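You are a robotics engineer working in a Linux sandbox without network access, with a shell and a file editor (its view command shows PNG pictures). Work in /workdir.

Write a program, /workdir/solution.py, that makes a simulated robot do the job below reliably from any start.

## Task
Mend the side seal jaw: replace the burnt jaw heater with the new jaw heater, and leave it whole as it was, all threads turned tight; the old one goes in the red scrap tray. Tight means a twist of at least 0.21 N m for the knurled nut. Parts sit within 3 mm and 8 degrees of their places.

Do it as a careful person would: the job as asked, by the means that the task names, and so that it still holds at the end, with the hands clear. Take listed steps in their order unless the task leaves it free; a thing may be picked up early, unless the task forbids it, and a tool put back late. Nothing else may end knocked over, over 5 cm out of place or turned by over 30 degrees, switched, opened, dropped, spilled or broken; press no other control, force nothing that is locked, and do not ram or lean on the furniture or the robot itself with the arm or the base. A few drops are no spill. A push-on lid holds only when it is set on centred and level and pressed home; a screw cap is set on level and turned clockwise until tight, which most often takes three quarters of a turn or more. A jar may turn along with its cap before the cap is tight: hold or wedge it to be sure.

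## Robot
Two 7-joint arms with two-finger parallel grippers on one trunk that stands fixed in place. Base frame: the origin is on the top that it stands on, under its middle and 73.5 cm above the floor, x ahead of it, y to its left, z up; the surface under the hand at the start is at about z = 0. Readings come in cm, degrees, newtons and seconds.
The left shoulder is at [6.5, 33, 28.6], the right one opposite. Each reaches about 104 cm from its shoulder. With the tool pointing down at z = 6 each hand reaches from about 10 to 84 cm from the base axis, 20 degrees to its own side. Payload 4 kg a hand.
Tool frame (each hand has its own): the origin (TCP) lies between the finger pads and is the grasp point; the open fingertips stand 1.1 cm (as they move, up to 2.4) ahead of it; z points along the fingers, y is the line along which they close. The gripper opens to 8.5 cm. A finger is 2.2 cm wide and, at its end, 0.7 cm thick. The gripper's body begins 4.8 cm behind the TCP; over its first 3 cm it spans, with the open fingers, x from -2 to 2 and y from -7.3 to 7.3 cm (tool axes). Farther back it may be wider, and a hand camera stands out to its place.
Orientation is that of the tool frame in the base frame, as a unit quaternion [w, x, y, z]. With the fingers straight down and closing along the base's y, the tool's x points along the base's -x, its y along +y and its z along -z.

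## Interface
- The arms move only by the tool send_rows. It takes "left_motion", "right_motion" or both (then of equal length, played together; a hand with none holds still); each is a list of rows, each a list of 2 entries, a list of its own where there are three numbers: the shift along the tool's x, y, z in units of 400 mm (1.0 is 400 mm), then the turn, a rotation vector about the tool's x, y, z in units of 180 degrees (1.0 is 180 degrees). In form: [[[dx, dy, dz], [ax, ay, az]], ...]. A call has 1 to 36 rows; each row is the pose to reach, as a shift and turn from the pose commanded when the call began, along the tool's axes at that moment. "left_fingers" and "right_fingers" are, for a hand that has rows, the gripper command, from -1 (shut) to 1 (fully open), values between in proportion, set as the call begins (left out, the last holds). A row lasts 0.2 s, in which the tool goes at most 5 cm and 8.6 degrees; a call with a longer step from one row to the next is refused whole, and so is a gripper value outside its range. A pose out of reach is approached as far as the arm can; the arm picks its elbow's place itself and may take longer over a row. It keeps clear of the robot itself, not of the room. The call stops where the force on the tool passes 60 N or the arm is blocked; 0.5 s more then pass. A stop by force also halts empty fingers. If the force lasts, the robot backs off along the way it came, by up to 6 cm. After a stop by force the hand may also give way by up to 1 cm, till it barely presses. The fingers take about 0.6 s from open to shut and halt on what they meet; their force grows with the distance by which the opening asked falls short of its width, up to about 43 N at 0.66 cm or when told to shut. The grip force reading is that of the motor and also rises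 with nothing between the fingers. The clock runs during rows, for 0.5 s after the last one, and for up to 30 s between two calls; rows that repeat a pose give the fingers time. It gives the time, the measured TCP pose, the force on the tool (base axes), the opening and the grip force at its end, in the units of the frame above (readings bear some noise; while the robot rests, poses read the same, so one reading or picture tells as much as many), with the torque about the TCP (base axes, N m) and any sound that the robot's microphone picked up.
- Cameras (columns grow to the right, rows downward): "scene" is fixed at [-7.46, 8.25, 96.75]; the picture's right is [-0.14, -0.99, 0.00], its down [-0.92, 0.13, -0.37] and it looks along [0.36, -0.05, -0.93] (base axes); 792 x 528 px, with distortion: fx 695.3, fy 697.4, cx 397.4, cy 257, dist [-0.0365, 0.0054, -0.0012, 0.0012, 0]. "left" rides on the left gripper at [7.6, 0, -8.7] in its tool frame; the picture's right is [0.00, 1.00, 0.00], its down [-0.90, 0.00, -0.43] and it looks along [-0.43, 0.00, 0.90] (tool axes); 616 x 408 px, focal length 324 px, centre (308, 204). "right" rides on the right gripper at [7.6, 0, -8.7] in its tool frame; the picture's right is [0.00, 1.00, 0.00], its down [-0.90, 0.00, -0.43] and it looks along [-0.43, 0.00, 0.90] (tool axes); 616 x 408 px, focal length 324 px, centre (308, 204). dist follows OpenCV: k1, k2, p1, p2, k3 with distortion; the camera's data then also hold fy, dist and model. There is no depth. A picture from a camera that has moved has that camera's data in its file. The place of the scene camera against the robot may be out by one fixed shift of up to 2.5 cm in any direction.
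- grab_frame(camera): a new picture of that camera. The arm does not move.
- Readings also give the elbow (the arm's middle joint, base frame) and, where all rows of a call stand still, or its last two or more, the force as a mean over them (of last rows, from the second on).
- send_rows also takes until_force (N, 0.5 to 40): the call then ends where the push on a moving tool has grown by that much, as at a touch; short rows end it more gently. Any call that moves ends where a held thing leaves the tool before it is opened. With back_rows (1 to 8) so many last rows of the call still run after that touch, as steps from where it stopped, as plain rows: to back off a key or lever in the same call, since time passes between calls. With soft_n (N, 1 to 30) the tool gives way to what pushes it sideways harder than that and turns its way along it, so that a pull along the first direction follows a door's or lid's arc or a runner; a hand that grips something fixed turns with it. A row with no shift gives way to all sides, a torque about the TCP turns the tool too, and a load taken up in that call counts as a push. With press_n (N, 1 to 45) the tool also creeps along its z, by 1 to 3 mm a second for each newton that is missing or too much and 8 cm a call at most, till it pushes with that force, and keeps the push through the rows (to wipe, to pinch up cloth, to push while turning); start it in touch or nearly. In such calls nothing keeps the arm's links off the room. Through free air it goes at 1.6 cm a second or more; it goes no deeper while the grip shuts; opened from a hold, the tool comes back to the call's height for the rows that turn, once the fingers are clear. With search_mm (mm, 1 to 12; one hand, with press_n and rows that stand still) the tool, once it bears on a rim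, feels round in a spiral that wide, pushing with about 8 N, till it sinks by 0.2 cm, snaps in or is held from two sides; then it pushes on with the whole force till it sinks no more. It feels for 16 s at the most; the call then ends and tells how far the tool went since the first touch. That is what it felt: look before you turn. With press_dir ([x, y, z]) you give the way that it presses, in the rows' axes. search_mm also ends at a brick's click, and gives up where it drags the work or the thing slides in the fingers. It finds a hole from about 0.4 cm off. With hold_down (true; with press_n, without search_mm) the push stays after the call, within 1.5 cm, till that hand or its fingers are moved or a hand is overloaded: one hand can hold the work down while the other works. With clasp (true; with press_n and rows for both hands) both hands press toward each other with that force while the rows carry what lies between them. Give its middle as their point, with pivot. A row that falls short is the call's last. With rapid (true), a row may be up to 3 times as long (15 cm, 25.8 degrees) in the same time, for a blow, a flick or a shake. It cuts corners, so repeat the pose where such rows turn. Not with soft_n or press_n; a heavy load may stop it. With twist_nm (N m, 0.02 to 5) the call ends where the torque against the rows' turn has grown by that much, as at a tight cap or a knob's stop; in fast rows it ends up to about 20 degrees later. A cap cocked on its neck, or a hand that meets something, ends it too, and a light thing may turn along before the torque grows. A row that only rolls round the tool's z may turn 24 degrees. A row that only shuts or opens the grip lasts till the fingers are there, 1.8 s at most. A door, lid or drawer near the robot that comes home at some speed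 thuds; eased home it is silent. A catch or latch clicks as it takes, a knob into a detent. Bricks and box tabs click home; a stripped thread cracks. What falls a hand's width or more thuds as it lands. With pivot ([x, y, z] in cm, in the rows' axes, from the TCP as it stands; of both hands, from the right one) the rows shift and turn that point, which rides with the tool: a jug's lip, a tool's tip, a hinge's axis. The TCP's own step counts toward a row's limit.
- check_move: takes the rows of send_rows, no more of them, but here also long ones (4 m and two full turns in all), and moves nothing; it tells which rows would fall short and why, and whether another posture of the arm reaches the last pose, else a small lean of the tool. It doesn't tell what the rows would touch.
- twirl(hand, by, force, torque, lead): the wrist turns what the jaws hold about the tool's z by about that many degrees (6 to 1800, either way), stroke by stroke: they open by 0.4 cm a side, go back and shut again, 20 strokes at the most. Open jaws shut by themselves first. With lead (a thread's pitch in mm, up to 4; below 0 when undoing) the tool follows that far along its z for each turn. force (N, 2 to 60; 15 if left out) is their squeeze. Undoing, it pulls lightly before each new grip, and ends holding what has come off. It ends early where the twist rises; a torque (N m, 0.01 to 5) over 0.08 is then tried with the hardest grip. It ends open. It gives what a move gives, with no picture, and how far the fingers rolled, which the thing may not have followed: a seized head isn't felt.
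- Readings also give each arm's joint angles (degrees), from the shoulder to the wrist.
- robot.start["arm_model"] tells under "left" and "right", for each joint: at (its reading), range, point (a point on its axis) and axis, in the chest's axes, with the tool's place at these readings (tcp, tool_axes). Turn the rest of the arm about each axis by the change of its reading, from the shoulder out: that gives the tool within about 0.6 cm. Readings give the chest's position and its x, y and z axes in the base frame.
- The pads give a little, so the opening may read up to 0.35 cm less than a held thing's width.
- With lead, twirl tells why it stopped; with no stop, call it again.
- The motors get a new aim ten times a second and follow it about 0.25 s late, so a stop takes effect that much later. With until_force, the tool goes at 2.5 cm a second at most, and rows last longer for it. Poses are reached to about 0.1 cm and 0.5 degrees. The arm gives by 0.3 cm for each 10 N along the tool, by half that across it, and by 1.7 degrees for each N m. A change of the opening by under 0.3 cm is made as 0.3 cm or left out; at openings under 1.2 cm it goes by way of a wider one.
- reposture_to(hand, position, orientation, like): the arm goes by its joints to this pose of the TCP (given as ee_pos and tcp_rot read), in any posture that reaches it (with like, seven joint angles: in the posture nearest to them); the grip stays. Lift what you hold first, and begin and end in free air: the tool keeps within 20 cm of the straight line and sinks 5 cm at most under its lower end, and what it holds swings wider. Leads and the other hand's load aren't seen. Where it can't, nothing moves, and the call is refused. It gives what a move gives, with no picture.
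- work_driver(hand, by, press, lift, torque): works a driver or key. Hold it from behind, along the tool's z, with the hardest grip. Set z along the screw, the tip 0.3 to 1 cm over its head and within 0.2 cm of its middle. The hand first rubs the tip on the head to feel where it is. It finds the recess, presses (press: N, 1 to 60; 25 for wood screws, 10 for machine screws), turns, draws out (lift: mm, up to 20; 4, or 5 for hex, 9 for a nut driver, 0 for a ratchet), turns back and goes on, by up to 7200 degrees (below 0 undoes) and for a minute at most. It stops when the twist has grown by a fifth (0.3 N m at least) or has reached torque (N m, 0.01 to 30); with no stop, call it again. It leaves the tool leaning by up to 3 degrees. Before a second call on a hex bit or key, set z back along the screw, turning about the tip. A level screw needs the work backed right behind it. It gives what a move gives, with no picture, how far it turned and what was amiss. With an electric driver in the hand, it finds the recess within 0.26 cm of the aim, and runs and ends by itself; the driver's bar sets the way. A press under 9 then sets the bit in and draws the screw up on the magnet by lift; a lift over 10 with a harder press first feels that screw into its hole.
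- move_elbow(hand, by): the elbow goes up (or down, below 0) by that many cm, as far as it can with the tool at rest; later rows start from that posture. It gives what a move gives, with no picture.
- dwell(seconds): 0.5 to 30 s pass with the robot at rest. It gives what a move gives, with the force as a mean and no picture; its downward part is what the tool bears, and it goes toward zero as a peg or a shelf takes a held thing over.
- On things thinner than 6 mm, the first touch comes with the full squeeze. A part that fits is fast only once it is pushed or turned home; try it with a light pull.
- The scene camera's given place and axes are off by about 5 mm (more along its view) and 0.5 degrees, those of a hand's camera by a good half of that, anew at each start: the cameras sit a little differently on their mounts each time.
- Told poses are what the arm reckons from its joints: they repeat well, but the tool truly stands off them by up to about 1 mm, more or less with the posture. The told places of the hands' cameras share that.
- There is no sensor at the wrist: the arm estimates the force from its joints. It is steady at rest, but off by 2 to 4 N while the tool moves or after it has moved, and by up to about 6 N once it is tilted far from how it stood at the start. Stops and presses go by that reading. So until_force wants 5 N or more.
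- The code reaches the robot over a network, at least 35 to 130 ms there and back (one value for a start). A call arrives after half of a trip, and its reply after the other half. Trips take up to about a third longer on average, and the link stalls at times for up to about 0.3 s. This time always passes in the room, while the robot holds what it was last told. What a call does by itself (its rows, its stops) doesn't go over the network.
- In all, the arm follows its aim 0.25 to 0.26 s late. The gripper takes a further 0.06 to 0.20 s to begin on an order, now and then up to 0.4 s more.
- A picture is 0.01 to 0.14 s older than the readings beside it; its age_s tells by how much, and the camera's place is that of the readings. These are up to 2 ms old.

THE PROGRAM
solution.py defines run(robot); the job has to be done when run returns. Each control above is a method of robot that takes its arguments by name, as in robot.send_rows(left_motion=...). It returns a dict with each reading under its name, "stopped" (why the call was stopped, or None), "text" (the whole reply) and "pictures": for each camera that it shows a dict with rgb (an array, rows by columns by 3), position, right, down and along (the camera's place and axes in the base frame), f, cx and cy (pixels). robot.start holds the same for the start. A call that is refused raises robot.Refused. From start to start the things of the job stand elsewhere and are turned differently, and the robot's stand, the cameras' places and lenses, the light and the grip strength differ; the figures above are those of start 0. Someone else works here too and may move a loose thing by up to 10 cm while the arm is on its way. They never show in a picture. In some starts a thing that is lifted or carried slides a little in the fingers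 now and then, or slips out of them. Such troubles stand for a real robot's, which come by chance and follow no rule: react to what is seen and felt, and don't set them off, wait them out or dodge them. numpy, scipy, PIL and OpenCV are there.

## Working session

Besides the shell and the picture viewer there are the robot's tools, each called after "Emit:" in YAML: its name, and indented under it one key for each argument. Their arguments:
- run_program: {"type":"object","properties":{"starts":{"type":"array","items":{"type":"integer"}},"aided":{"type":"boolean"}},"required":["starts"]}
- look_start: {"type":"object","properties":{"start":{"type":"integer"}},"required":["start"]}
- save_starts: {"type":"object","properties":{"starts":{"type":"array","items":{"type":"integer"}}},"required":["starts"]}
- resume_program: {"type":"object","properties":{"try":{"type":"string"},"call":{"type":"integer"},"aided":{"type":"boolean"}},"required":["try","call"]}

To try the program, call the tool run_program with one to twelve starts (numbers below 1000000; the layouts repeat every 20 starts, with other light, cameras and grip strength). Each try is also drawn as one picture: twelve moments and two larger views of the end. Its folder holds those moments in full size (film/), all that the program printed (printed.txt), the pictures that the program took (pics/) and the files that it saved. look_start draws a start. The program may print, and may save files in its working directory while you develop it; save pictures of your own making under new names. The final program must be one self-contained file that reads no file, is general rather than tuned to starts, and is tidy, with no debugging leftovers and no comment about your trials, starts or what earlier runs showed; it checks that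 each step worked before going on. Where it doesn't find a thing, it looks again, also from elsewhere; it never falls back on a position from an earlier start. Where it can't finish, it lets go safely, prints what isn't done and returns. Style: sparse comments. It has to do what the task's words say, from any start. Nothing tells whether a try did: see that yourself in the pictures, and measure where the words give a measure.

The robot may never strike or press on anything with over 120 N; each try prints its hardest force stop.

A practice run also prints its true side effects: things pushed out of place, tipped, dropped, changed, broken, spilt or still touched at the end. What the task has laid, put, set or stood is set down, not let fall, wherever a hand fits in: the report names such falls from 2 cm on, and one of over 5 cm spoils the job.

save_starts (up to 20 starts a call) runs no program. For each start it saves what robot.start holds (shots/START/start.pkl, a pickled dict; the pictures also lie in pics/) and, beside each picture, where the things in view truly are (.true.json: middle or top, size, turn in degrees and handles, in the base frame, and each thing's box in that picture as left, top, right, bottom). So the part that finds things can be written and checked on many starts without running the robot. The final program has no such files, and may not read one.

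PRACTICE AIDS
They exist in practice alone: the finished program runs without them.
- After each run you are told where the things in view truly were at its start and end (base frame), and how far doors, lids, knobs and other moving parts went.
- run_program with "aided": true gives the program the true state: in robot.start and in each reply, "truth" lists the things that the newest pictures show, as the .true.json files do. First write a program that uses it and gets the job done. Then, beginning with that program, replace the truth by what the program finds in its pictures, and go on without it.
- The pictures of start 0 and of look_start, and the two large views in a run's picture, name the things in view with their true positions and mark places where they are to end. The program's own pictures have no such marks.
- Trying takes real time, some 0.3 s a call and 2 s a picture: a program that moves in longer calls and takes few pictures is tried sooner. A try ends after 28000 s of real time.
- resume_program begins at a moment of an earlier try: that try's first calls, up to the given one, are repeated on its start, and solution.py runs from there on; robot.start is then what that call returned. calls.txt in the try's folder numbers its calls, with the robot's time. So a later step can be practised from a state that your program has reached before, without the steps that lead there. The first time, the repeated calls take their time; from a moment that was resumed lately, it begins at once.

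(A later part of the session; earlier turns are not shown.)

```bash
cd /workdir && cat src/g_mend.py src/z_debug.py
```

```text
# ---------------------------------------------------------------- the job

class Mender(Handler):
    STROKES, THREAD = 15, 0.6

    def __init__(self, robot):
        upright, over, sides = np.eye(3), turn('x', 180), (turn('x', 90), turn('x', -90))
        lying = (upright, turn('y', 90), turn('y', -90))
        self.jaw, self.holder, self.tray = Thing('jaw', JAW, JAW_SOLID), Thing('heater holder', HOLDER), Thing('scrap tray', TRAY, TRAY_WALLS)
        self.nuts = [Part(f'{which} nut', NUT, 2, (0,), (upright, over, *sides), Pose([x, 0, 13.7]), 0.9)
                     for which, x in (('first', STUD), ('second', -STUD))]
        self.guard = Part('heat guard', GUARD, 0, (0, 3.5, -3.5), (upright, over, *sides), Pose([0, 0, 11.5]), 1.8)
        self.bar = Part('terminal bar', BAR, 0, (0, 3.5, -3.5), (upright, *sides), Pose([0, 0, 11.8]), 3.4)
        self.burnt, self.sound, self.new = (Part(name, heater_shape('steel', 'white'), 2, (2.65, 0, -2.5), lying, Pose([x, 0, 7.2]), 6.1)
                                            for name, x in (('burnt heater', BORE), ('sound heater', -BORE), ('new heater', 0)))
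        parts = [*self.nuts, self.guard, self.bar, self.burnt, self.sound]
        for part in parts:
            part.base, part.seat = self.jaw, part.home
        for nut in self.nuts:
            nut.engaged = self.STROKES
        self.socket = Pose([SOCKET, 0, 5])
        self.new.base, self.new.seat = self.holder, self.socket
        super().__init__(robot, [self.jaw, self.holder, self.tray, self.new] + parts)

    def overview(self):
        """Pictures of the bench from high up, by both hands."""
        waiting = [(self.arms[1], (45, -18, 38)), (self.arms[0], (42, 20, 38))] * 2
        while waiting:
            arm, p = waiting.pop(0)
            try:
                arm.follow([arm.pose.raised(max(0, 37 - arm.pose.p[2]))], gap=8.5)
                arm.repose(down(p, 180))
            except Failed:
                continue
            waiting = [entry for entry in waiting if entry[0] is not arm]
            yield arm.view()
        for self.arm in self.arms:
            for tool in self.tour():
                self.arm.follow(self.arm.route(tool)[1:])
                yield self.arm.view()
            self.arm.follow(self.arm.route(next(itertools.islice(self.tour(), 3, None)))[1:])

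    def survey(self):
        views, scores = [], {thing: 0. for thing in (self.jaw, self.holder, self.tray)}
        for view in self.overview():
            views.append(view)
            for thing in scores:
                model = self.bench.model(thing)
                guesses = sweep(model, Pose(), [view], disc([40, 0], 55, 0.8), np.arange(0, 360 if thing is self.holder else 180, 10.), 0.8)
                pose, score = best_fit(model, guesses, [view], ON_TABLE, 1.2)
                note('survey', thing, pose, score, view, model)  #dbg
                if score > scores[thing]:
                    thing.seat, scores[thing] = pose, score
            if len(views) > 1 and min(scores.values()) > (0.66 if len(views) < 8 else 0.55):
                break
        if min(scores.values()) < 0.5:
            raise GiveUp(f'the {min(scores, key=scores.get).name} is nowhere to be seen')
        for view in views:
            self.bench.absorb(view)

        def ease(arm):
            spots = [self.jaw.pose.apply(np.array([s * x, 0, z])) for s in (1, -1) for x, z in ((STUD, 15), (STUD, 22), (BORE, 11.6))]
            return min(arm.margin(down(p, arm.easy_yaw(p))) for p in spots)
        if ease(self.arms[0]) < min(ease(self.arms[1]), 3):
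            self.arms.reverse()
        self.arm = self.arms[1]
        self.use(self.arms[0])

    def calibrate(self):
        """Finds how the camera sits on the hand from pictures of the jaw taken from several sides."""
        arm, model, views = self.arm, self.bench.model(self.jaw), []
        for swing, z in ((0, 29), (-70, 21), (70, 21), (0, 21)):
            p = at_height(self.jaw.pose.p, z)
            self.travel(self.viewpoint(p, [arm.easy_yaw(p) + swing]), 8.5)
            views.append(self.look())
            if len(views) == 1 and not self.sight(self.jaw, views[0]):
                self.locate(self.jaw)
        for x, y in itertools.product((0, 0.5, -0.5), repeat=2):
            for view in views:
                view.camera = view.told
            pose = fit(model, self.jaw.seat.nudged([x, y, 0, 0, 0, 0]), views, ON_TABLE, (10, 8, 6, 4, 3, 2, 2), mount_freedom=(0.4,) * 3 + (0.5,) * 3)
            note('calibrate', self.jaw, pose, min(rating(model, pose, [view]) for view in views), views[-1], model)  #dbg
            if min(rating(model, pose, [view]) for view in views) > 0.6:
                self.jaw.seat, arm.mount = pose, views[0].told.inverse() * views[0].camera
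                return
        raise Failed('the pictures of the jaw do not agree')

    def fell_into_seat(self, part):
        """Whether a part that slipped over one of its seats went in by itself."""
        last = part.seat
        for base, seat in [(self.jaw, self.loose_seat(part))] + [(self.holder, self.socket)] * (part is self.new):
            if apart((base.pose * seat).p, last.p) < 1.5:
                part.base, part.seat, part.lost = base, seat, False
                if self.shows(part, self.look_at(base), 0.55):
                    return True
                part.base, part.seat, part.lost = None, last, True
        return False

    def loose_seat(self, part):
        return part.home.raised(self.THREAD * (1 - part.engaged / self.STROKES) * (part in self.nuts))

    def find(self, part):
        if not (part.lost and self.fell_into_seat(part)):
            self.locate(part)

    def improve(self, part, turn_over=True):
        """One move toward upright and within reach for a part that lies awkwardly."""
        heights = self.bench.heights(0.5, part)
        for arm in self.arms:
            moves = self.plan(arm, part, part.pose, heights, [(p, p) for p in (0, -30, 25, -55)], part.holds)
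            if turn_over and part.level and part.turns_needed(part.pose):
                moves = itertools.chain(self.onward(arm, part, part.pose, heights), moves)
            for tool, gap, release in moves:
                self.use(arm)
                self.approach(part, tool, gap)
                self.close_on(part)
                return self.set_aside(part, release)
        raise GiveUp(f'the fingers cannot get at the {part.name}')

    def set_aside(self, part, pitch=None):
        pitch = yaw_pitch(self.arm.pose)[1] if pitch is None else pitch
        hanging = (down([0, 0, 0], 0, pitch) * part.seat).R[2, 2] > 0.8
        if part is self.new and hanging:
            easy = self.arm.easy_yaw(self.holder.pose.p)
            self.insert(part, self.holder, self.socket, 2.6, lambda: easy + np.array([0, 45, -45, 90, -90, 135, -135]))
        else:
            self.put_down(part, pitch)

    def usual_grasp(self, part):
        """The grasp from above by which the main arm takes a part, once the part has been made ready for it."""
        main = self.arms[0]
        for _ in range(8):
            self.find(part)
            if part.base is self.jaw or part is self.burnt and part.base is None:
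                break
            if part.turns_needed(part.pose) == 0 and (part.base or part.level):
                heights = self.bench.heights(0.5, part) * (part.base is None)
                options = list(self.onward(main, part, part.pose, heights))
                if options:
                    self.use(main)
                    home = self.jaw.pose * part.home * part.pose.inverse()
                    return max(options, key=lambda o: o[1] > 0 and (part.round or min(main.margin(home * o[0]), 2)))[:2]
            self.improve(part)
        else:
            raise Failed(f'the {part.name} stays awkward')
        self.use(main)
        if part.base is None:
            for tool, gap, _ in self.plan(main, part, part.pose, self.bench.heights(0.5, part), [(p, p) for p in (0, -30, 25, -55)], part.holds):
                return tool, gap
            self.improve(part, False)
            raise Failed(f'the {part.name} had to be fetched')
        p, easy = part.pose.p + (part.holds[0] + 1.75) * UP, main.easy_yaw(part.pose.p)
        tool = down(p, easy - 75 if part in self.nuts else easy + wrap(bearing(self.jaw.pose.R[:, 0]) - easy, 180))
        return tool, self.width(part, part.pose, tool) + (1.1 if part in self.nuts else 2)

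    def take(self, part):
        if self.held:
            axis = self.held.seat.R[:, self.held.axis]
            if self.held is part and (part is self.burnt or part.seat.R[2, 2] < -0.97 and self.arm is self.arms[0]):
                return
            self.set_aside(self.held)
        self.approach(part, *self.usual_grasp(part))
        if part in self.nuts and part.base is self.jaw:
            self.unscrew(part)
        else:
            self.close_on(part)

    def stroke(self, nut, deg, grip):
        way = int(np.sign(deg))
        self.check(self.arm.roll(deg, way * self.THREAD / self.STROKES, grip))
        nut.engaged += way
        nut.seat = self.loose_seat(nut)
        self.check(self.arm.roll(-deg, gap=3.8))

    def unscrew(self, nut):
        for _ in range(5):
            while nut.engaged > 0:
                self.stroke(nut, -150, 2.1)
            self.check(self.arm.roll(-75, gap=2.1))
            self.close_on(nut)
            gripping = self.arm.pose
            if not self.touch(gripping.raised(1), 0.25, 8):
                nut.jammed = False
                return
            self.arm.follow([gripping])
            self.let_go(nut, self.jaw, self.loose_seat(nut))
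            self.check(self.arm.roll(75))
            nut.engaged = 2
        raise Failed(f'the {nut.name} does not come off')

    def take_off(self, part):
        for _ in range(3):
            if part.base is not None:
                self.take(part)
                self.put_down(part)
            self.find(part)
            if part.base is None and not (part.level and part.seat.p[2] < 1.6 and part.turns_needed(part.pose) == 0):
                self.usual_grasp(part)
            if part.base is None and part.seat.p[2] < 3:
                return self.use(self.arms[0])
            if part.base is None:
                self.improve(part)
        raise Failed(f'the {part.name} is not out of the way')

    def tell_heaters_apart(self):
        view = self.locate(self.jaw)
        ring = corners(rod(1.1, 3.64, 3.64)[0])
        light = [np.median(sample(view.light, view.pixels(part.pose.apply(ring))[None])) for part in (self.burnt, self.sound)]
        note(f'heads {light}', self.jaw, self.jaw.pose)  #dbg
        if min(light) > 0.75 * max(light):
            raise Failed('the heaters look alike')
        if light[0] > light[1]:
            self.burnt.home, self.sound.home = self.sound.home, self.burnt.home
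        self.burnt.seat, self.sound.seat, self.new.home = self.burnt.home, self.sound.home, self.burnt.home
        self.burnt.shape = heater_shape('dark', 'dark')
        self.bench.models.clear()

    def in_tray(self, part):
        return not part.lost and part.base is None and (np.abs(self.tray.pose.inverse().apply(part.pose.p)) < [7, 4.6, 3.5]).all()

    def tray_pose(self, part):
        """The tool pose that brings the held heater lowest into the tray, with its tip toward one end."""
        options, heights, points = [], self.bench.heights(0.5), self.moving_points(3.4)
        for yaw, pitch in itertools.product(bearing(self.tray.pose.R[:, 0]) + np.array([0, 180]), (0, -30, 30, -45)):
            tool = down([0, 0, 0], yaw, pitch)
            tip, axis = (tool * part.seat).apply(-4.3 * UP), (tool * part.seat).R[:, 2]
            tool.p = self.tray.pose.p - tip - 3.8 * heading(bearing(axis))
            tool.p[2] = self.bench.lowest(heights, points, tool)
            if axis[2] < 0.9:
                options.append(((tool * part.seat).p[2] + 10 * max(0, 1.5 - self.arm.margin(tool)), tool))
        return min(options, key=lambda option: option[0])[1]

    def scrap(self, part):
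        for _ in range(3):
            if part.base is None:
                self.find(part)
            if self.in_tray(part):
                return self.use(self.arms[0])
            self.take(part)
            self.hover(self.tray, lambda: self.viewpoint(self.tray.pose.p + 18 * UP, [yaw_pitch(self.tray_pose(part))[0]]))
            tool = self.tray_pose(part)
            self.travel(tool.raised(2))
            self.touch(tool.raised(-0.8))
            self.let_go(part)
            rest = part.resting(turn('z', bearing(part.seat.R[:, 2])) @ turn('y', 90))
            part.seat, part.level = Pose(at_height(self.tray.pose.p, 0.4) + rest.p, rest.R), False
            self.check(self.arm.follow([self.arm.pose.raised(7)], 1.5))
        raise Failed(f'the {part.name} is not in the tray')

    def install(self, part):
        if part.lost:
            self.find(part)
        if part.base is not self.jaw or part.jammed:
            self.take(part)
            if part in self.nuts:
                yaws = lambda: [self.arm.easy_yaw((self.jaw.pose * part.home).p) + 72]
            else:
                yaws = lambda: [self.arm.easy_yaw(self.jaw.pose.p) + wrap(bearing(self.jaw.pose.R[:, 0]) - self.arm.easy_yaw(self.jaw.pose.p), 180)]
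            self.insert(part, self.jaw, self.loose_seat(part), part.entry, yaws)
        if part in self.nuts:
            self.tighten(part)
        height = self.height_on_jaw(part)
        note(f'height {height:.2f}', self.jaw, self.jaw.pose)  #dbg
        if not abs(height - part.home.p[2]) < 0.35:
            part.jammed = True
            raise Failed(f'the {part.name} is not down in its place')

    def height_on_jaw(self, part):
        """Measures how high a part sits on the jaw; takes it for lost if it is not there."""
        view, found = self.locate(self.jaw), []
        seat = part.seat
        for z in (0, 0.6, 1.2):
            pose = fit(self.bench.model(part), part.pose.raised(z), [view], (0.03, 0.03, 0.5, 0.01, 0.01, 0.5), (5, 3, 2))
            found.append((view.support(self.bench.model(part), pose), pose.p[2]))
        note(f'heights {np.round(found, 2).tolist()} {view.support(self.bench.model(self.jaw), self.jaw.pose, self.bench.prisms_of(part)):.2f}', self.jaw, self.jaw.pose)  #dbg
        if max(found)[0] < 0.2:
            self.lose(part)
            raise Failed(f'the {part.name} is not on the jaw')
        return max(found)[1]

    def tighten(self, nut):
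        for attempt in range(7):
            tool = down(nut.pose.p + 1.75 * UP, self.arm.easy_yaw(nut.pose.p) + 72)
            if apart(self.arm.pose.p, tool.p) > 0.7 or abs(self.arm.pose.p[2] - tool.p[2]) > 1.6:
                self.locate(self.jaw)
                self.approach(nut, down(nut.pose.p + 1.75 * UP, yaw_pitch(tool)[0]), 3.8)
            else:
                self.check(self.arm.follow([Pose(tool.p, self.arm.pose.R)], gap=3.8))
                self.check(self.arm.roll(wrap(yaw_pitch(self.arm.pose)[0] - yaw_pitch(tool)[0])))
            while nut.engaged < self.STROKES:
                self.stroke(nut, 142, 2.5)
            stop = self.link.call('twirl', hand=self.arm.side, by=140, force=25, torque=0.4, lead=1)['stopped']
            if stop and ('rose' in stop or 'too hard' in stop):
                return
        nut.jammed = True
        raise Failed(f'the {nut.name} does not get tight')

    def withdraw(self):
        """Puts down what is held, opens and lifts the hand clear."""
        self.link.max_clock, self.link.max_calls = self.link.state['clock'] + 300, self.link.calls + 100
        try:
            if self.held:
                self.set_aside(self.held)
        except (Failed, GiveUp):
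            if self.held:
                self.touch(Pose(at_height(self.arm.pose.p, 2), self.arm.pose.R), 0.5)
                self.let_go(self.held)
        self.arm.follow([self.arm.pose.raised(max(0, 33 - self.arm.pose.p[2]))], 2)

    def steps(self):
        steps = [('find the jaw, the heater holder and the tray', self.survey), ('measure the jaw', self.calibrate)]
        steps += [(f'take off the {part.name}', functools.partial(self.take_off, part)) for part in (*self.nuts, self.guard, self.bar)]
        steps += [('pick out the burnt heater', self.tell_heaters_apart), ('scrap the burnt heater', functools.partial(self.scrap, self.burnt))]
        return steps + [(f'fit the {part.name}', functools.partial(self.install, part)) for part in (self.new, self.bar, self.guard, *self.nuts)]

    def persist(self, step):
        for _ in range(6):
            try:
                return step()
            except Failed as why:
                print(f'{why}; trying again')
                oops(self, why)  #dbg
        raise GiveUp('it fails again and again')


def run(robot):
    mender = Mender(robot)
    todo = mender.steps()
    todo = begin(mender, todo)  #dbg
    try:
        while todo:
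            mark(mender, todo)  #dbg
            mender.persist(todo[0][1])
            todo.pop(0)
        print('The heater is replaced and both nuts are tight.')
    except GiveUp as why:
        print(f'Stopped: {why}. Not done: ' + '; '.join(name for name, _ in todo) + '.')
    mender.withdraw()


import base64, pickle, traceback, time, zlib
LOG = None; TRUTH = {}; JOB = []; RESUME = None; INJECT = []; COUNT = {}
NAMES = {'jaw': 'side seal jaw', 'first nut': 'knurled nut', 'second nut': 'knurled nut', 'burnt heater': 'burnt jaw heater', 'new heater': 'jaw heater', 'sound heater': 'jaw heater'}
def log(*a):
    global LOG
    if LOG is None: LOG = open('log.txt', 'w')
    print(*a, file=LOG, flush=True)
def trace(link, name, args, reply):
    if reply.get('truth') is not None and name == 'grab_frame': TRUTH['now'] = reply['truth']
    if not JOB: return
    arm = JOB[0].arm
    if name == 'grab_frame':
        pic = reply['pictures'][args['camera']]; a = [a for a in JOB[0].arms if a.side == args['camera']][0]
        VIEWS.append(dict(call=link.calls, side=a.side, p=a.pose.p.tolist(), R=a.pose.R.tolist(), gap=a.gap, truth=reply.get('truth'), mount=[a.mount.p.tolist(), a.mount.R.tolist()], step=COUNT.get('step'),
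                          **{k: np.array(v).tolist() for k, v in pic.items() if k != 'rgb'}))
        import json; json.dump(VIEWS, open('views.json', 'w'))
    rows = args.get(arm.side + '_motion')
    if rows and len(rows) == 8 and not reply['stopped'] and abs(rows[-1][1][2]) > 0.7: return
    log(f"  {link.calls} t{link.state['clock']} {name} {arm.side[0]} n{len(rows) if rows else ''} {arm.pose.p.tolist()} yp{np.round(yaw_pitch(arm.pose)).tolist()} g{arm.gap} F{arm.reading('ft_force')} J{np.round(arm.reading('joint angles')).astype(int).tolist()}",
        *[k for k in ('until_force', 'search_mm') if k in args], (reply.get('stopped') or '')[:150], reply.get('heard') or '', f'view {len(VIEWS) - 1}' if name == 'grab_frame' else '')
VIEWS = []
def note(tag, thing, pose, score=0., view=None, model=None):
    if pose is None: return log(tag, thing.name, None)
    c = [t for t in TRUTH.get('now') or [] if t['name'] == NAMES.get(thing.name, thing.name) and 'centre' in t]; e = ''
    if c:
        t = min(c, key=lambda t: np.linalg.norm(t['centre'] - pose.p)); d = pose.p - t['centre']
        if not isinstance(thing, Part): d[2] = 0
        e = f"err {np.round(d, 2).tolist()} tilt {t['tilt']}" + ('' if thing.round else f" dyaw {wrap(bearing(pose.R[:, 0]) - t['yaw'], 180):.1f}") + (' BIG' if np.linalg.norm(d) > 0.3 else '')
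    log(tag, thing.name, np.round(pose.p, 2).tolist(), f'u {np.round(pose.R[:, 2], 2).tolist()} score {score:.2f}', f'sup {view.support(model, pose):.2f}' if view else '', e)
def dump(job, name):
    link = job.link; models = job.bench.models; cells = job.bench.cells; job.link = None; job.bench.models = {}; job.bench.cells = None
    for a in job.arms: a.link = None
    open(name, 'wb').write(zlib.compress(pickle.dumps(freeze(job))))
    job.link, job.bench.models, job.bench.cells = link, models, cells
    for a in job.arms: a.link = link
def pk(p): return None if p is None else (p.p.tolist(), p.R.tolist())
def freeze(job):
    T = {t.name: dict(base=t.base and getattr(t.base, 'name', None) or t.base and t.base.side, seat=pk(t.seat), level=t.level, lost=t.lost, home=pk(getattr(t, 'home', None)), engaged=getattr(t, 'engaged', 0), dark=t.shape[0][3] == 'dark') for t in job.bench.things}
    return dict(things=T, arms=[(a.side, pk(a.mount)) for a in job.arms], arm=job.arm.side, bare=job.bench.bare.tobytes(), covered=job.bench.covered.tobytes(), step=COUNT.get('step'))
def thaw(job, s):
    by = {a.side: a for a in job.arms}; by.update({t.name: t for t in job.bench.things})
    job.arms = [by[side] for side, _ in s['arms']]; job.arm = by[s['arm']]
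    for side, m in s['arms']: by[side].mount = Pose(*m)
    for n, d in s['things'].items():
        t = by[n]; t.base = by.get(d['base']); t.seat = Pose(*d['seat']); t.level, t.lost = d['level'], d['lost']
        if d['home']: t.home, t.engaged = Pose(*d['home']), d['engaged']
        if d['dark']: t.shape = heater_shape('dark', 'dark')
    for k in ('bare', 'covered'): setattr(job.bench, k, np.frombuffer(s[k], np.uint8).reshape(Bench.SIZE).copy())
def oops(job, why):
    log('OOPS', why, 'call', job.link.calls); log(''.join(traceback.format_exc().splitlines(True)[-9:])); dump(job, f'state_{job.link.calls}.pkl')
def mark(job, todo):
    COUNT['step'] = todo[0][0]; log('STEP', todo[0][0], 'call', job.link.calls, 't', job.link.state['clock'])
    if job.jaw.seat: dump(job, f'state_{job.link.calls}.pkl')
def begin(job, todo):
    JOB.append(job); job.link.max_clock = job.link.state['clock'] + MAX_CLOCK
    if RESUME:
        s = pickle.loads(zlib.decompress(base64.b64decode(RESUME))); thaw(job, s); job.link.calls = RESUME_CALL
        todo = todo[[n for n, _ in todo].index(s['step']):]
    if 'experiment' in globals(): return experiment(job, todo)
    return todo[:STEPS]
MAX_CLOCK, STEPS = 1700, 99
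CARRY = dict(part=None, left=None, count={}); PLAN = {}
_send = Arm.send
def send(arm, rows, gap=None, **options):
    '''Practice only: opens the fingers after a planned length of the nth carry of a part.'''
    part = JOB[0].held if JOB else None
    if part is not CARRY['part']:
        CARRY['part'], CARRY['left'] = part, None
        if part:
            n = CARRY['count'][part.name] = CARRY['count'].get(part.name, 0) + 1; CARRY['left'] = PLAN.get((part.name, n))
    if part and CARRY['left'] is not None and not options and gap is None:
        P = np.array([[0, 0, 0]] + [r[0] for r in rows], float); way = np.cumsum(np.linalg.norm(np.diff(P, axis=0), axis=1))
        if way[-1] >= CARRY['left']:
            k = int(np.searchsorted(way, CARRY['left'])); CARRY['left'] = None
            stop = _send(arm, rows[:k + 1])
            if stop: return stop
            log('INJECT', part.name, np.round(part.pose.p, 1).tolist()); _send(arm, [STILL] * 2, arm.gap + 0.6); _send(arm, [STILL], 0)
            return 'the held thing left the tool (injected)'
        CARRY['left'] -= way[-1]
    return _send(arm, rows, gap, **options)
Arm.send = send
def seeded(job): return np.random.default_rng(int(abs(sum(job.link.state['left_ee_pos']) * 1e3 + sum(job.link.state['right_ee_pos']) * 1e5 + job.link.robot.start['pictures']['left']['rgb'].sum())))
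```

```bash
cd /workdir && cat dev/fake.py; cat dev/t20.py dev/t22.py dev/dl.py dev/vw.py dev/summ.py
```

```text
"""Rough stand-in for the robot, for shaking out logic. usage: fake.py layout [seed] [drop=name:nth:rest:dist] ..."""
import sys, os, json, glob, time, runpy
import numpy as np, cv2
S = runpy.run_path('/workdir/solution.py'); G = S['run'].__globals__
from scipy.spatial.transform import Rotation as Rot
Pose, flat, down, turn, corners, Model, block, rod, UP = (S[k] for k in 'Pose flat down turn corners Model block rod UP'.split())
COL = dict(steel=(150, 158, 158), brown=(120, 62, 45), yellow=(225, 185, 50), white=(235, 235, 230), green=(40, 150, 70), red=(225, 60, 60), dark=(45, 40, 38), hole=(25, 28, 35))
CAM = Pose([7.6, 0, -8.7], np.array([[0, 1, 0], [-0.903, 0, -0.4295], [-0.4295, 0, 0.903]]).T)
TRAY = block(17, 11.5, 0, 0.4, 'red') + [p for k in (1, -1) for p in block(17, 0.4, 0, 4.6, 'red', y=5.55 * k) + block(0.4, 11.5, 0, 4.6, 'red', x=8.3 * k) + block(17, 0.95, 4.6, 5, 'red', y=5.82 * k) + block(0.95, 11.5, 4.6, 5, 'red', x=8.57 * k)]
class Body:
    def __init__(s, name, shape, pose, solid=None):
        s.name, s.shape, s.pose = name, shape, pose; s.model = Model(shape); s.solid = Model([p[:3] + ('steel',) for p in solid]) if solid else s.model; s.thread = 0
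def render(bodies, cam, rng):
    v, u = np.mgrid[:408, :616]; rays = np.stack([(u - 307.5) / 324, (v - 203.5) / 324, np.ones_like(u)], -1) @ cam.R.T
    depth = np.where(rays[..., 2] < -1e-3, -cam.p[2] / np.minimum(rays[..., 2], -1e-3), 1e5); hit = cam.p + rays * depth[..., None]
    img = np.where(((hit[..., 0] > -3) & (np.abs(hit[..., 1] - 10) < 55) & (hit[..., 0] < 85))[..., None], np.array([100., 135, 175]), np.array([50., 140, 90]))
    for shape, pose in bodies:
        eye = pose.inverse().apply(cam.p)
        for prism in shape:
            o, z0, z1, tint = prism; z0, z1 = min(z0, z1), max(z0, z1)
            q = cam.inverse().apply(pose.apply(corners(prism)))
            if q[:, 2].max() < 0.5: continue
            uv = q[:, :2] / np.maximum(q[:, 2:], 0.3) * 324 + [307.5, 203.5]
            a, b = np.clip(uv.min(0) - 1, 0, [616, 408]).astype(int), np.clip(uv.max(0) + 2, 0, [616, 408]).astype(int)
            if (b <= a).any(): continue
            sl = np.s_[a[1]:b[1], a[0]:b[0]]; r = (rays[sl] @ pose.R).astype(np.float32)
            feet = np.c_[o, np.zeros(len(o))]; n = np.cross(np.roll(feet, -1, 0) - feet, UP); n /= np.linalg.norm(n, axis=1)[:, None]
            N = np.vstack([n, UP, -UP]); off = np.r_[(n * feet).sum(1), z1, -z0]
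            rate = r @ N.T.astype(np.float32); t = (off - N @ eye).astype(np.float32) / np.where(np.abs(rate) < 1e-9, 1e-9, rate)
            tin = np.where(rate < 0, t, -1e9); k = tin.argmax(-1); tin = tin.max(-1); tout = np.where(rate > 0, t, 1e9).min(-1)
            m = (tin < tout) & (tin > 0) & (tin < depth[sl]); shade = 0.62 + 0.38 * (N @ pose.R.T @ [0.35, 0.25, 0.9])
            depth[sl][m] = tin[m]; img[sl][m] = shade[k[m]][:, None] * np.array((150, 30, 30) if tint == 'hole' and len(o) == 16 else COL[tint or 'dark'])
    return np.clip(cv2.GaussianBlur(img, (0, 0), 0.6) + rng.normal(0, 2, img.shape), 0, 255).astype(np.uint8)
class Fake:
    class Refused(Exception): pass
    def __init__(s, layout, seed, drops):
        s.rng = np.random.default_rng(seed); s.drops = drops; s.takes = {}; s.armed = None
        T = {t['name']: t for f in sorted(glob.glob(f'/workdir/shots/{layout}/**/*.true.json', recursive=True)) for t in (lambda d: d['things'] if isinstance(d, dict) else d)(json.load(open(f)))}
        at = lambda n: flat([*T[n].get('centre', T[n].get('top'))[:2], 0], T[n]['yaw'])
        s.jaw = Body('side seal jaw', S['JAW'], at('side seal jaw')); s.holder = Body('heater holder', S['HOLDER'], at('heater holder'))
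        if np.linalg.norm(s.holder.pose.apply(np.array([-6.75, 0, 0]))[:2] - s.holder.pose.p[:2]) < 0: pass
        s.tray = Body('scrap tray', S['TRAY'], at('red scrap tray'), S['TRAY_WALLS'])
        s.fixed = [s.jaw, s.holder, s.tray, Body('leaflet', block(42, 19, 0, 3, 'white') + block(42, 10, 3, 15, 'white') + block(42, 2, 15, 26.5, 'white'), at('leaflet'))]
        J = s.jaw.pose; w = s.rng.choice([1, -1]); H = S['heater_shape']
        s.parts = [Body('knurled nut', S['NUT'], J * Pose([x, 0, 13.7])) for x in (4.59, -4.59)] + [Body('heat guard', S['GUARD'], J * Pose([0, 0, 11.5])), Body('terminal bar', S['BAR'], J * Pose([0, 0, 11.8])),
            Body('burnt jaw heater', H('dark', 'dark'), J * Pose([2.1 * w, 0, 7.2])), Body('jaw heater', H('steel', 'white'), J * Pose([-2.1 * w, 0, 7.2])), Body('jaw heater', H('steel', 'white'), s.holder.pose * Pose([-6.75, 0, 5]))]
        for n in s.parts[:2]: n.thread = 2160
        s.tool = dict(left=down([33.3, 31.7, 36.7], 0), right=down([45.9, 1.6, 36.2], 0)); s.gap = dict(left=8.5, right=8.5); s.held = dict(left=None, right=None); s.clock = 0.
        s.mount = {k: Pose().nudged(np.r_[s.rng.normal(0, 0.15, 3), s.rng.normal(0, 0.003, 3)]) for k in s.tool}; s.start = s.reply(); s.n = 0; s.start['pictures'] = dict(left=dict(rgb=np.array([seed])))
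    def reply(s, stop=None):
        d = dict(clock=round(s.clock, 1), stopped=stop, text='')
        for k, t in s.tool.items():
            d.update({f'{k}_ee_pos': np.round(t.p, 2).tolist(), f'{k}_tcp_rot': np.roll(Rot.from_matrix(t.R).as_quat(), 1).tolist(), f'{k}_finger_gap': round(s.gap[k], 2), f'{k}_ft_force': [0, 0, 0], f'{k}_joint angles': [0] * 7})
        return d
    def grab_frame(s, camera):
        cam = s.tool[camera] * CAM; g = s.gap[camera]; tip = S['finger_reach'](g)
        hand = [p for k in (1, -1) for p in block(2.2, 0.7, -6, tip, y=k * (g / 2 + 0.36))]
        rgb = render([(TRAY if b is s.tray else b.shape, b.pose) for b in s.fixed + s.parts] + [(hand, s.tool[camera])], cam * s.mount[camera], s.rng); s.n += 1
        cv2.imwrite(f'{s.n - 1:03d}.png', rgb[..., ::-1])
        truth = [dict(name=b.name, centre=b.pose.p.tolist(), yaw=S['bearing'](b.pose.R[:, 0]), tilt=round(np.degrees(np.arccos(np.clip(b.pose.R[2, 2], -1, 1))))) for b in s.fixed + s.parts]
        return dict(truth=truth, pictures={camera: dict(rgb=rgb, position=cam.p, right=cam.R[:, 0], down=cam.R[:, 1], along=cam.R[:, 2], f=324., cx=308., cy=204.)})
    def reposture_to(s, hand, position, orientation, like):
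        s.tool[hand] = Pose(position, Rot.from_quat(np.roll(orientation, -1)).as_matrix()); s.clock += 8; return s.reply()
    def seats(s, b):
        J = s.jaw.pose
        if 'nut' in b.name: return [J * Pose([x, 0, 14.3]) for x in (4.59, -4.59)]
        if 'heater' in b.name: return [J * Pose([x, 0, 7.2]) for x in (2.1, -2.1)] + [s.holder.pose * Pose([-6.75, 0, 5])]
        return [J * Pose([0, 0, 11.5 if 'guard' in b.name else 11.8])]
    def seat(s, b, pose, tol=0.25):
        return next((k for k in s.seats(b) if S['apart'](k.p, pose.p) < tol and pose.R[2, 2] > 0.99), None)
    def inside(s, pts, but):
        for o in s.fixed + s.parts:
            if o is not but and np.linalg.norm(pts - o.pose.p, axis=1).min() < 30 and o.solid.contains(o.pose.inverse().apply(pts)).any(): return o.name
        return 'table' if pts[:, 2].min() < 0 else None
    def collides(s, k, tool):
        b = s.held[k]; what = s.inside(tool.apply(S['hand_points'](s.gap[k] + 0.3)), b and b[0])
        if what or not b: return what
        pose = tool * b[1]; seat = s.seat(b[0], pose)
        if b[0].thread > 0: return 'thread' if abs(pose.p[2] - b[0].pose.p[2]) > 0.2 else None
        return ('seat' if pose.p[2] < seat.p[2] else None) if seat else s.inside(pose.apply(b[0].model.points), b[0])
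    def settle(s, b):
        seat = s.seat(b, b.pose)
        if seat:
            if b.thread <= 0: b.pose = Pose(seat.p, b.pose.R)
            return
        R = b.pose.R; V = np.vstack([R.T, -R.T]); v = max(V, key=lambda v: v[2])
        if 'heater' in b.name or 'nut' in b.name and abs(R[2, 2]) < 0.7: A = Rot.align_vectors([R[:, 2] * [1, 1, 0] + [1e-3, 0, 0]], [R[:, 2]])[0]
        else: A = Rot.align_vectors([UP], [v])[0]
        pose = Pose(b.pose.p, A.as_matrix() @ R); z0 = pose.p[2]; pose = pose.raised(0.001 - pose.apply(b.model.points)[:, 2].min())
        for _ in range(400):
            if not s.inside(pose.apply(b.model.points), b): break
            pose = pose.raised(0.05)
        b.pose = pose; print(f'   [{b.name} falls {z0 - pose.p[2]:.1f} to {np.round(pose.p, 1)} up {np.round(pose.R[:, 2], 1)}]')
    def fingers(s, k, want):
        tool = s.tool[k]
        if s.held[k]:
            if want > s.gap[k] + 0.1: b = s.held[k][0]; s.held[k] = None; s.settle(b); s.gap[k] = want; s.armed = None
            return
        for b in s.parts:
            q = (tool.inverse() * b.pose).apply(b.model.points); q = q[(np.abs(q[:, 0]) < 1.1) & (np.abs(q[:, 2] - 0.5) < 1.85) & (np.abs(q[:, 1]) < s.gap[k] / 2 + 0.1)]
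            if len(q) and np.ptp(q[:, 1]) > max(want, 0.5):
                g = tool.inverse() * b.pose; s.held[k] = (b, Pose(g.p - [0, (q[:, 1].max() + q[:, 1].min()) / 2, 0], g.R)); s.gap[k] = np.ptp(q[:, 1]) - 0.05
                if b.thread <= 0 and want == 0:
                    s.takes[b.name] = s.takes.get(b.name, 0) + 1
                    s.armed = next(([d, d[2]] for d in s.drops if d[0] in b.name and (d[0] != 'jaw heater' or b.name == d[0]) and d[1] == s.takes[b.name]), None)
                return
        s.gap[k] = want
    def spin(s, k, deg):
        b = s.held[k] and s.held[k][0]
        if b and 'nut' in b.name and s.seat(b, b.pose) and b.pose.p[2] < 14.4:
            b.thread = float(np.clip(b.thread + deg, 0, 2160)); b.pose.p[2] = 14.3 - b.thread / 3600; s.held[k] = (b, s.tool[k].inverse() * b.pose)
    def send_rows(s, until_force=None, search_mm=None, press_n=None, press_dir=None, **a):
        k = 'left' if 'left_motion' in a else 'right'; rows = a[k + '_motion']; json.dumps([a, press_dir]); assert 1 <= len(rows) <= 36
        t0 = s.tool[k]; last = Pose(); s.clock += 0.6
        if k + '_fingers' in a: s.fingers(k, (a[k + '_fingers'] + 1) * 4.25)
        if search_mm and s.held[k]:
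            seat = s.seat(s.held[k][0], s.held[k][0].pose, 0.5)
            if seat: t0.p[:2] += (seat.p - s.held[k][0].pose.p)[:2]; s.held[k][0].pose = t0 * s.held[k][1]
            return s.reply()
        for shift, tw in rows:
            step = Pose().nudged(np.r_[np.array(shift) * 40, np.array(tw) * np.pi]); d = last.inverse() * step; rv = Rot.from_matrix(d.R).as_rotvec(degrees=True); last = step
            if np.linalg.norm(d.p) > 5.01 or np.linalg.norm(rv) > (24 if np.linalg.norm(rv[:2]) < 0.01 else 8.6): raise s.Refused(f'step too long {d.p} {rv}')
            n = int(np.linalg.norm(d.p) / (0.05 if until_force else 0.7)) + 1; a0 = s.tool[k]; s.clock += 0.2
            for j in range(1, n + 1):
                tool = a0.nudged(np.r_[d.p, np.radians(rv)] * j / n); what = s.collides(k, tool)
                if what and (until_force or what not in ('seat', 'thread')) and not (s.collides(k, s.tool[k]) and d.p @ a0.R[2] > 0 and what != 'thread'):
                    if not until_force: print('   [HIT', what, np.round(tool.p, 1), ']')
                    return s.reply('the force on the tool changed by as much as was asked' if until_force else 'the force passed 60 N')
                s.tool[k] = tool
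                if s.held[k] and s.held[k][0].thread <= 0: s.held[k][0].pose = tool * s.held[k][1]
            s.spin(k, rv[2])
            if s.armed and s.held[k]:
                s.armed[1] -= 1
                if s.armed[1] <= 0:
                    b = s.held[k][0]; d = s.armed[0]; s.held[k] = s.armed = None; s.gap[k] = 0
                    if d[3] != 'here':
                        for _ in range(99):
                            p = b.pose.p + d[4] * S['heading'](s.rng.uniform(0, 360)); pose = Pose([*p[:2], 3], turn('z', s.rng.uniform(0, 360)) @ turn(d[3][0], float(d[3][1:])))
                            if p[0] > 8 and not s.inside(pose.apply(b.model.points) * [1, 1, 0] + [0, 0, 2], b): break
                        b.pose = pose
                    s.settle(b); return s.reply('the held thing left the tool')
        return s.reply()
    def dwell(s, seconds): return s.reply()
    def twirl(s, hand, by, **a):
        s.fingers(hand, 0.1); s.spin(hand, by); b = s.held[hand]; s.fingers(hand, 3.5); s.clock += 5
        return s.reply('the twist at the wrist rose to the torque asked for' if b and b[0].thread >= 2160 else None)
if __name__ == '__main__':
    layout = int(sys.argv[1]); seed = int(sys.argv[2]) if len(sys.argv) > 2 else 0
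    drops = [(n, int(k), int(r), how, float(d)) for n, k, r, how, d in (a.split(':') for a in sys.argv[3:])]
    os.makedirs(f'/tmp/fake{layout}', exist_ok=True); os.chdir(f'/tmp/fake{layout}'); os.system('rm -f *')
    r = Fake(layout, seed, drops); t = time.time(); S['run'](r)
    J = r.jaw.pose.inverse()
    print(f'clock {r.clock:.0f} cpu {time.time() - t:.0f} views {r.n}', [(b.name[:5], np.round((r.tray.pose.inverse() if 'burnt' in b.name else J).apply(b.pose.p), 1).tolist(), float(round(b.pose.R[2, 2], 1)), b.thread) for b in r.parts])
import sys, time; sys.path.insert(0,'/workdir/dev'); import dl, vw, cv2, numpy as np, types
G=vw.code(); globals().update({k:v for k,v in G.items() if not k.startswith('__') and k not in ('time',)})
def job_of(r):
    job=Mender(types.SimpleNamespace(start=dict(clock=0))); thaw(job,r['state']); return job
def err(part,pose,t):
    return f"e{np.linalg.norm(pose.p-t['centre']):.1f} t{np.degrees(np.arccos(pose.R[2,2])):.0f}/{t['tilt']}"
def cands(job,part,views,centre,radius,step,count=3):
    places=job.bench.places(part,centre,radius,step); out=[]
    for R in part.rests:
        yaws=np.zeros(1) if part.round and abs(R[2,2])>0.9 else np.arange(-90,90,10.)
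        out+=sweep(job.bench.model(part),part.resting(R),views,places,yaws,step,count)
    return out
if __name__=='__main__':
  half=int(sys.argv[1])
  for n,r in enumerate(dl.drops(15)):
    t=r['truth']
    if not t or n%2!=half: continue
    job=job_of(r); part=[p for p in job.bench.things if p.name==r['part']][0]; model=job.bench.model(part); t0=time.time()
    views=[vw.view(G,r['R'][k]).despite(job.bench.known(part)) for k in r['first']]
    found=sorted((best_fit(model,[g],views,ON_TABLE) for g in cands(job,part,views,part.seat.p,35,0.5)),key=lambda f:-f[1])
    good=[f for f in found if apart(f[0].p,t['centre'])<2.5]; bad=[f for f in found if apart(f[0].p,t['centre'])>=2.5]
    print(f"{r['start']}.{r['k']} {r['part'][-6:]} z{t['centre'][2]}", f"{good[0][1]:.2f} {err(part,good[0][0],t)}" if good else 'MISS', f"| false {bad[0][1]:.2f} {np.round(bad[0][0].p).astype(int).tolist()}" if bad else '', f'{time.time()-t0:.0f}s', flush=True)
import sys; sys.path.insert(0,'/workdir/dev'); from t20 import *
def ident(job,part,views,centre,extra):
    model=job.bench.model(part)
    level=best_fit(model,extra+cands(job,part,views,centre,4,0.3),views,ON_TABLE,0.6)
    if level[0] is None: return (Pose(),0),(Pose(),0)
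    lean=best_fit(model,[level[0]],views,ANYHOW); rng=np.random.default_rng(0)
    for k in range(14):
        if lean[1]>0.72 and k>1: break
        lean=max(lean,best_fit(model,[lean[0].nudged(rng.normal(size=6)*np.repeat([0.7,0.35],3)*s) for s in (0.4,0.4,0.7,0.7,1,1)],views,ANYHOW),key=lambda f:f[1])
    return level,lean
half=int(sys.argv[1])
for n,r in enumerate(dl.drops(15)):
    t=r['truth']
    if not t or n%2!=half: continue
    job=job_of(r); part=[p for p in job.bench.things if p.name==r['part']][0]; t0=time.time()
    raw=[vw.view(G,r['R'][k]) for k in r['close']]; views=[v.despite(job.bench.known(part)) for v in raw]
    seats=[job.jaw.pose*part.home, job.holder.pose*job.socket]
    c=np.array(t['centre']); level,lean=ident(job,part,views,c+[1,0.5,0],[s for s in seats if apart(s.p,c)<4])
    s=f"{r['start']}.{r['k']} {r['part'][-6:]} z{t['centre'][2]} level {level[1]:.2f} {err(part,level[0],t)} lean {lean[1]:.2f} {err(part,lean[0],t)} {time.time()-t0:.0f}s"
    tv=views; part.seat=lean[0]; part.lost=False; views=[v.despite(job.bench.known()) for v in raw]
    level,lean=ident(job,part,views,job.jaw.pose.p+3*heading(n*70.),[flat(job.jaw.pose.p+3*heading(n*70.)+2*UP,0)])
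    am=lambda p,V:[round(v.evidence(job.bench.model(part),p)[0]) for v in V]; print(s[:22], am(part.seat,tv), f'| false {level[1]:.2f} {am(level[0],views)} {lean[1]:.2f} {am(lean[0],views)} {np.round(job.jaw.pose.inverse().apply(lean[0].p))}', flush=True)
import sys, json, glob, re, numpy as np, zlib, pickle
sys.path.insert(0, '/workdir/dev'); import vw
def drops(run):
    for d in sorted(glob.glob(f'/workdir/runs/{run:03d}_start*'), key=lambda d: int(d.split('start')[1])):
        try: D = json.load(open(d + '/drops.json'))
        except OSError: continue
        st = int(d.split('start')[1]); R = vw.records(run, st)
        for k, r in enumerate(D):
            r.update(start=st, k=k, R=R, state=pickle.loads(zlib.decompress(open(f'{d}/drop_{k}.pkl', 'rb').read()))); yield r
if __name__ == '__main__':
    out = []
    for r in drops(int(sys.argv[1])):
        p, R = map(np.array, r['state']['things']['jaw']['seat']); t = r['truth']; l = np.array(r['last'][0])
        out.append(f"{r['part'].split()[-1][:6]:6} {r['start']:2}.{r['k']} from {np.round(R.T @ (l - p), 0).astype(int).tolist()!s:15}" + (f" to {np.round(R.T @ (t['centre'] - p), 1).tolist()!s:20} tilt {t['tilt']:3} went {np.linalg.norm((t['centre'] - l)[:2]):.0f}" if t else ' LOST') + (' toured' if r['more'] else ''))
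    print('\n'.join(sorted(out, key=lambda s: s[:6])))
"""vw.py run start view,view,... [scale] [ncols] -> /tmp/m.png ; also a library"""
import sys, json, glob, re, runpy
import numpy as np, cv2
def code():
    src = ''.join(open(f).read() for f in sorted(glob.glob('/workdir/src/[a-z]_*.py'))); G = {}; exec(compile(src, 'src', 'exec'), G); G['log'] = lambda *a: print(*a); return G
def records(run, start):
    d = glob.glob(f'/workdir/runs/{int(run):03d}_start{start}*')[0]; d = [x for x in glob.glob(f'/workdir/runs/{int(run):03d}_start{start}*') if re.search(rf'start{start}(\D|$)', x)][0]
    V = json.load(open(d + '/views.json')); P = [f for f in glob.glob(d + '/pics/*.png') if not f.split('/')[-1].startswith('000')]
    P.sort(key=lambda f: int(f.split('/')[-1].split('_')[0]))
    for v, f in zip(V, P[len(P) - len(V):] if len(P) > len(V) else P): v['file'] = f
    return V
def view(G, r):
    pic = dict(r, rgb=cv2.imread(r['file'])[..., ::-1]); v = G['View'](pic, G['Pose'](r['p'], r['R']), r['gap'], G['Pose'](*r['mount'])); v.raw = pic['rgb'].copy(); v.tool = G['Pose'](r['p'], r['R']); return v
def draw(v, model, pose, col=(255, 0, 255)):
    e = v.edges(model, pose, 1.5)
    if e:
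        for (x, y), o in zip(e['uv'], e['offset']): cv2.circle(v.raw, (int(round(x)), int(round(y))), 1, (0, 255, 0) if abs(o) < 1.2 else col, -1)
def sheet(ims, scale=0.8, nc=3, out='/tmp/m.png'):
    ims = [cv2.resize(np.ascontiguousarray(i), None, fx=scale, fy=scale, interpolation=cv2.INTER_AREA if scale < 1 else cv2.INTER_CUBIC) for i in ims]; ims += [ims[0] * 0] * (-len(ims) % nc)
    cv2.imwrite(out, np.vstack([np.hstack(ims[k:k + nc]) for k in range(0, len(ims), nc)])[..., ::-1])
if __name__ == '__main__':
    R = records(*sys.argv[1:3]); ks = [int(k) for k in sys.argv[3].split(',')]
    sheet([cv2.putText(cv2.imread(R[k]['file'])[..., ::-1].copy(), str(k), (5, 25), 0, 0.9, (255, 255, 0), 2) for k in ks], float(sys.argv[4]) if len(sys.argv) > 4 else 0.8, int(sys.argv[5]) if len(sys.argv) > 5 else min(3, len(ks)))
import sys, glob, re
for d in sorted(glob.glob(f'/workdir/runs/{sys.argv[1]}_start*'), key=lambda d: int(d.split('start')[1])):
    try: L = open(d + '/log.txt').read().splitlines()
    except OSError: print(d, 'no log'); continue
    last = [l for l in L if re.match(r'  \d+ t', l)][-1].split()
    print('==', d.split('/')[-1], 'calls', last[0], last[1], 'last step:', [l for l in L if l.startswith('STEP')][-1][5:])
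    n = 0
    for l in L:
        if l.startswith('OOPS') or 'BIG' in l and not l.startswith(('survey', 'candidate')) or 'left the tool' in l or 'passed' in l:
            n += 1
            if n <= int(sys.argv[2] if len(sys.argv) > 2 else 6): print('    ', l[:190])
```

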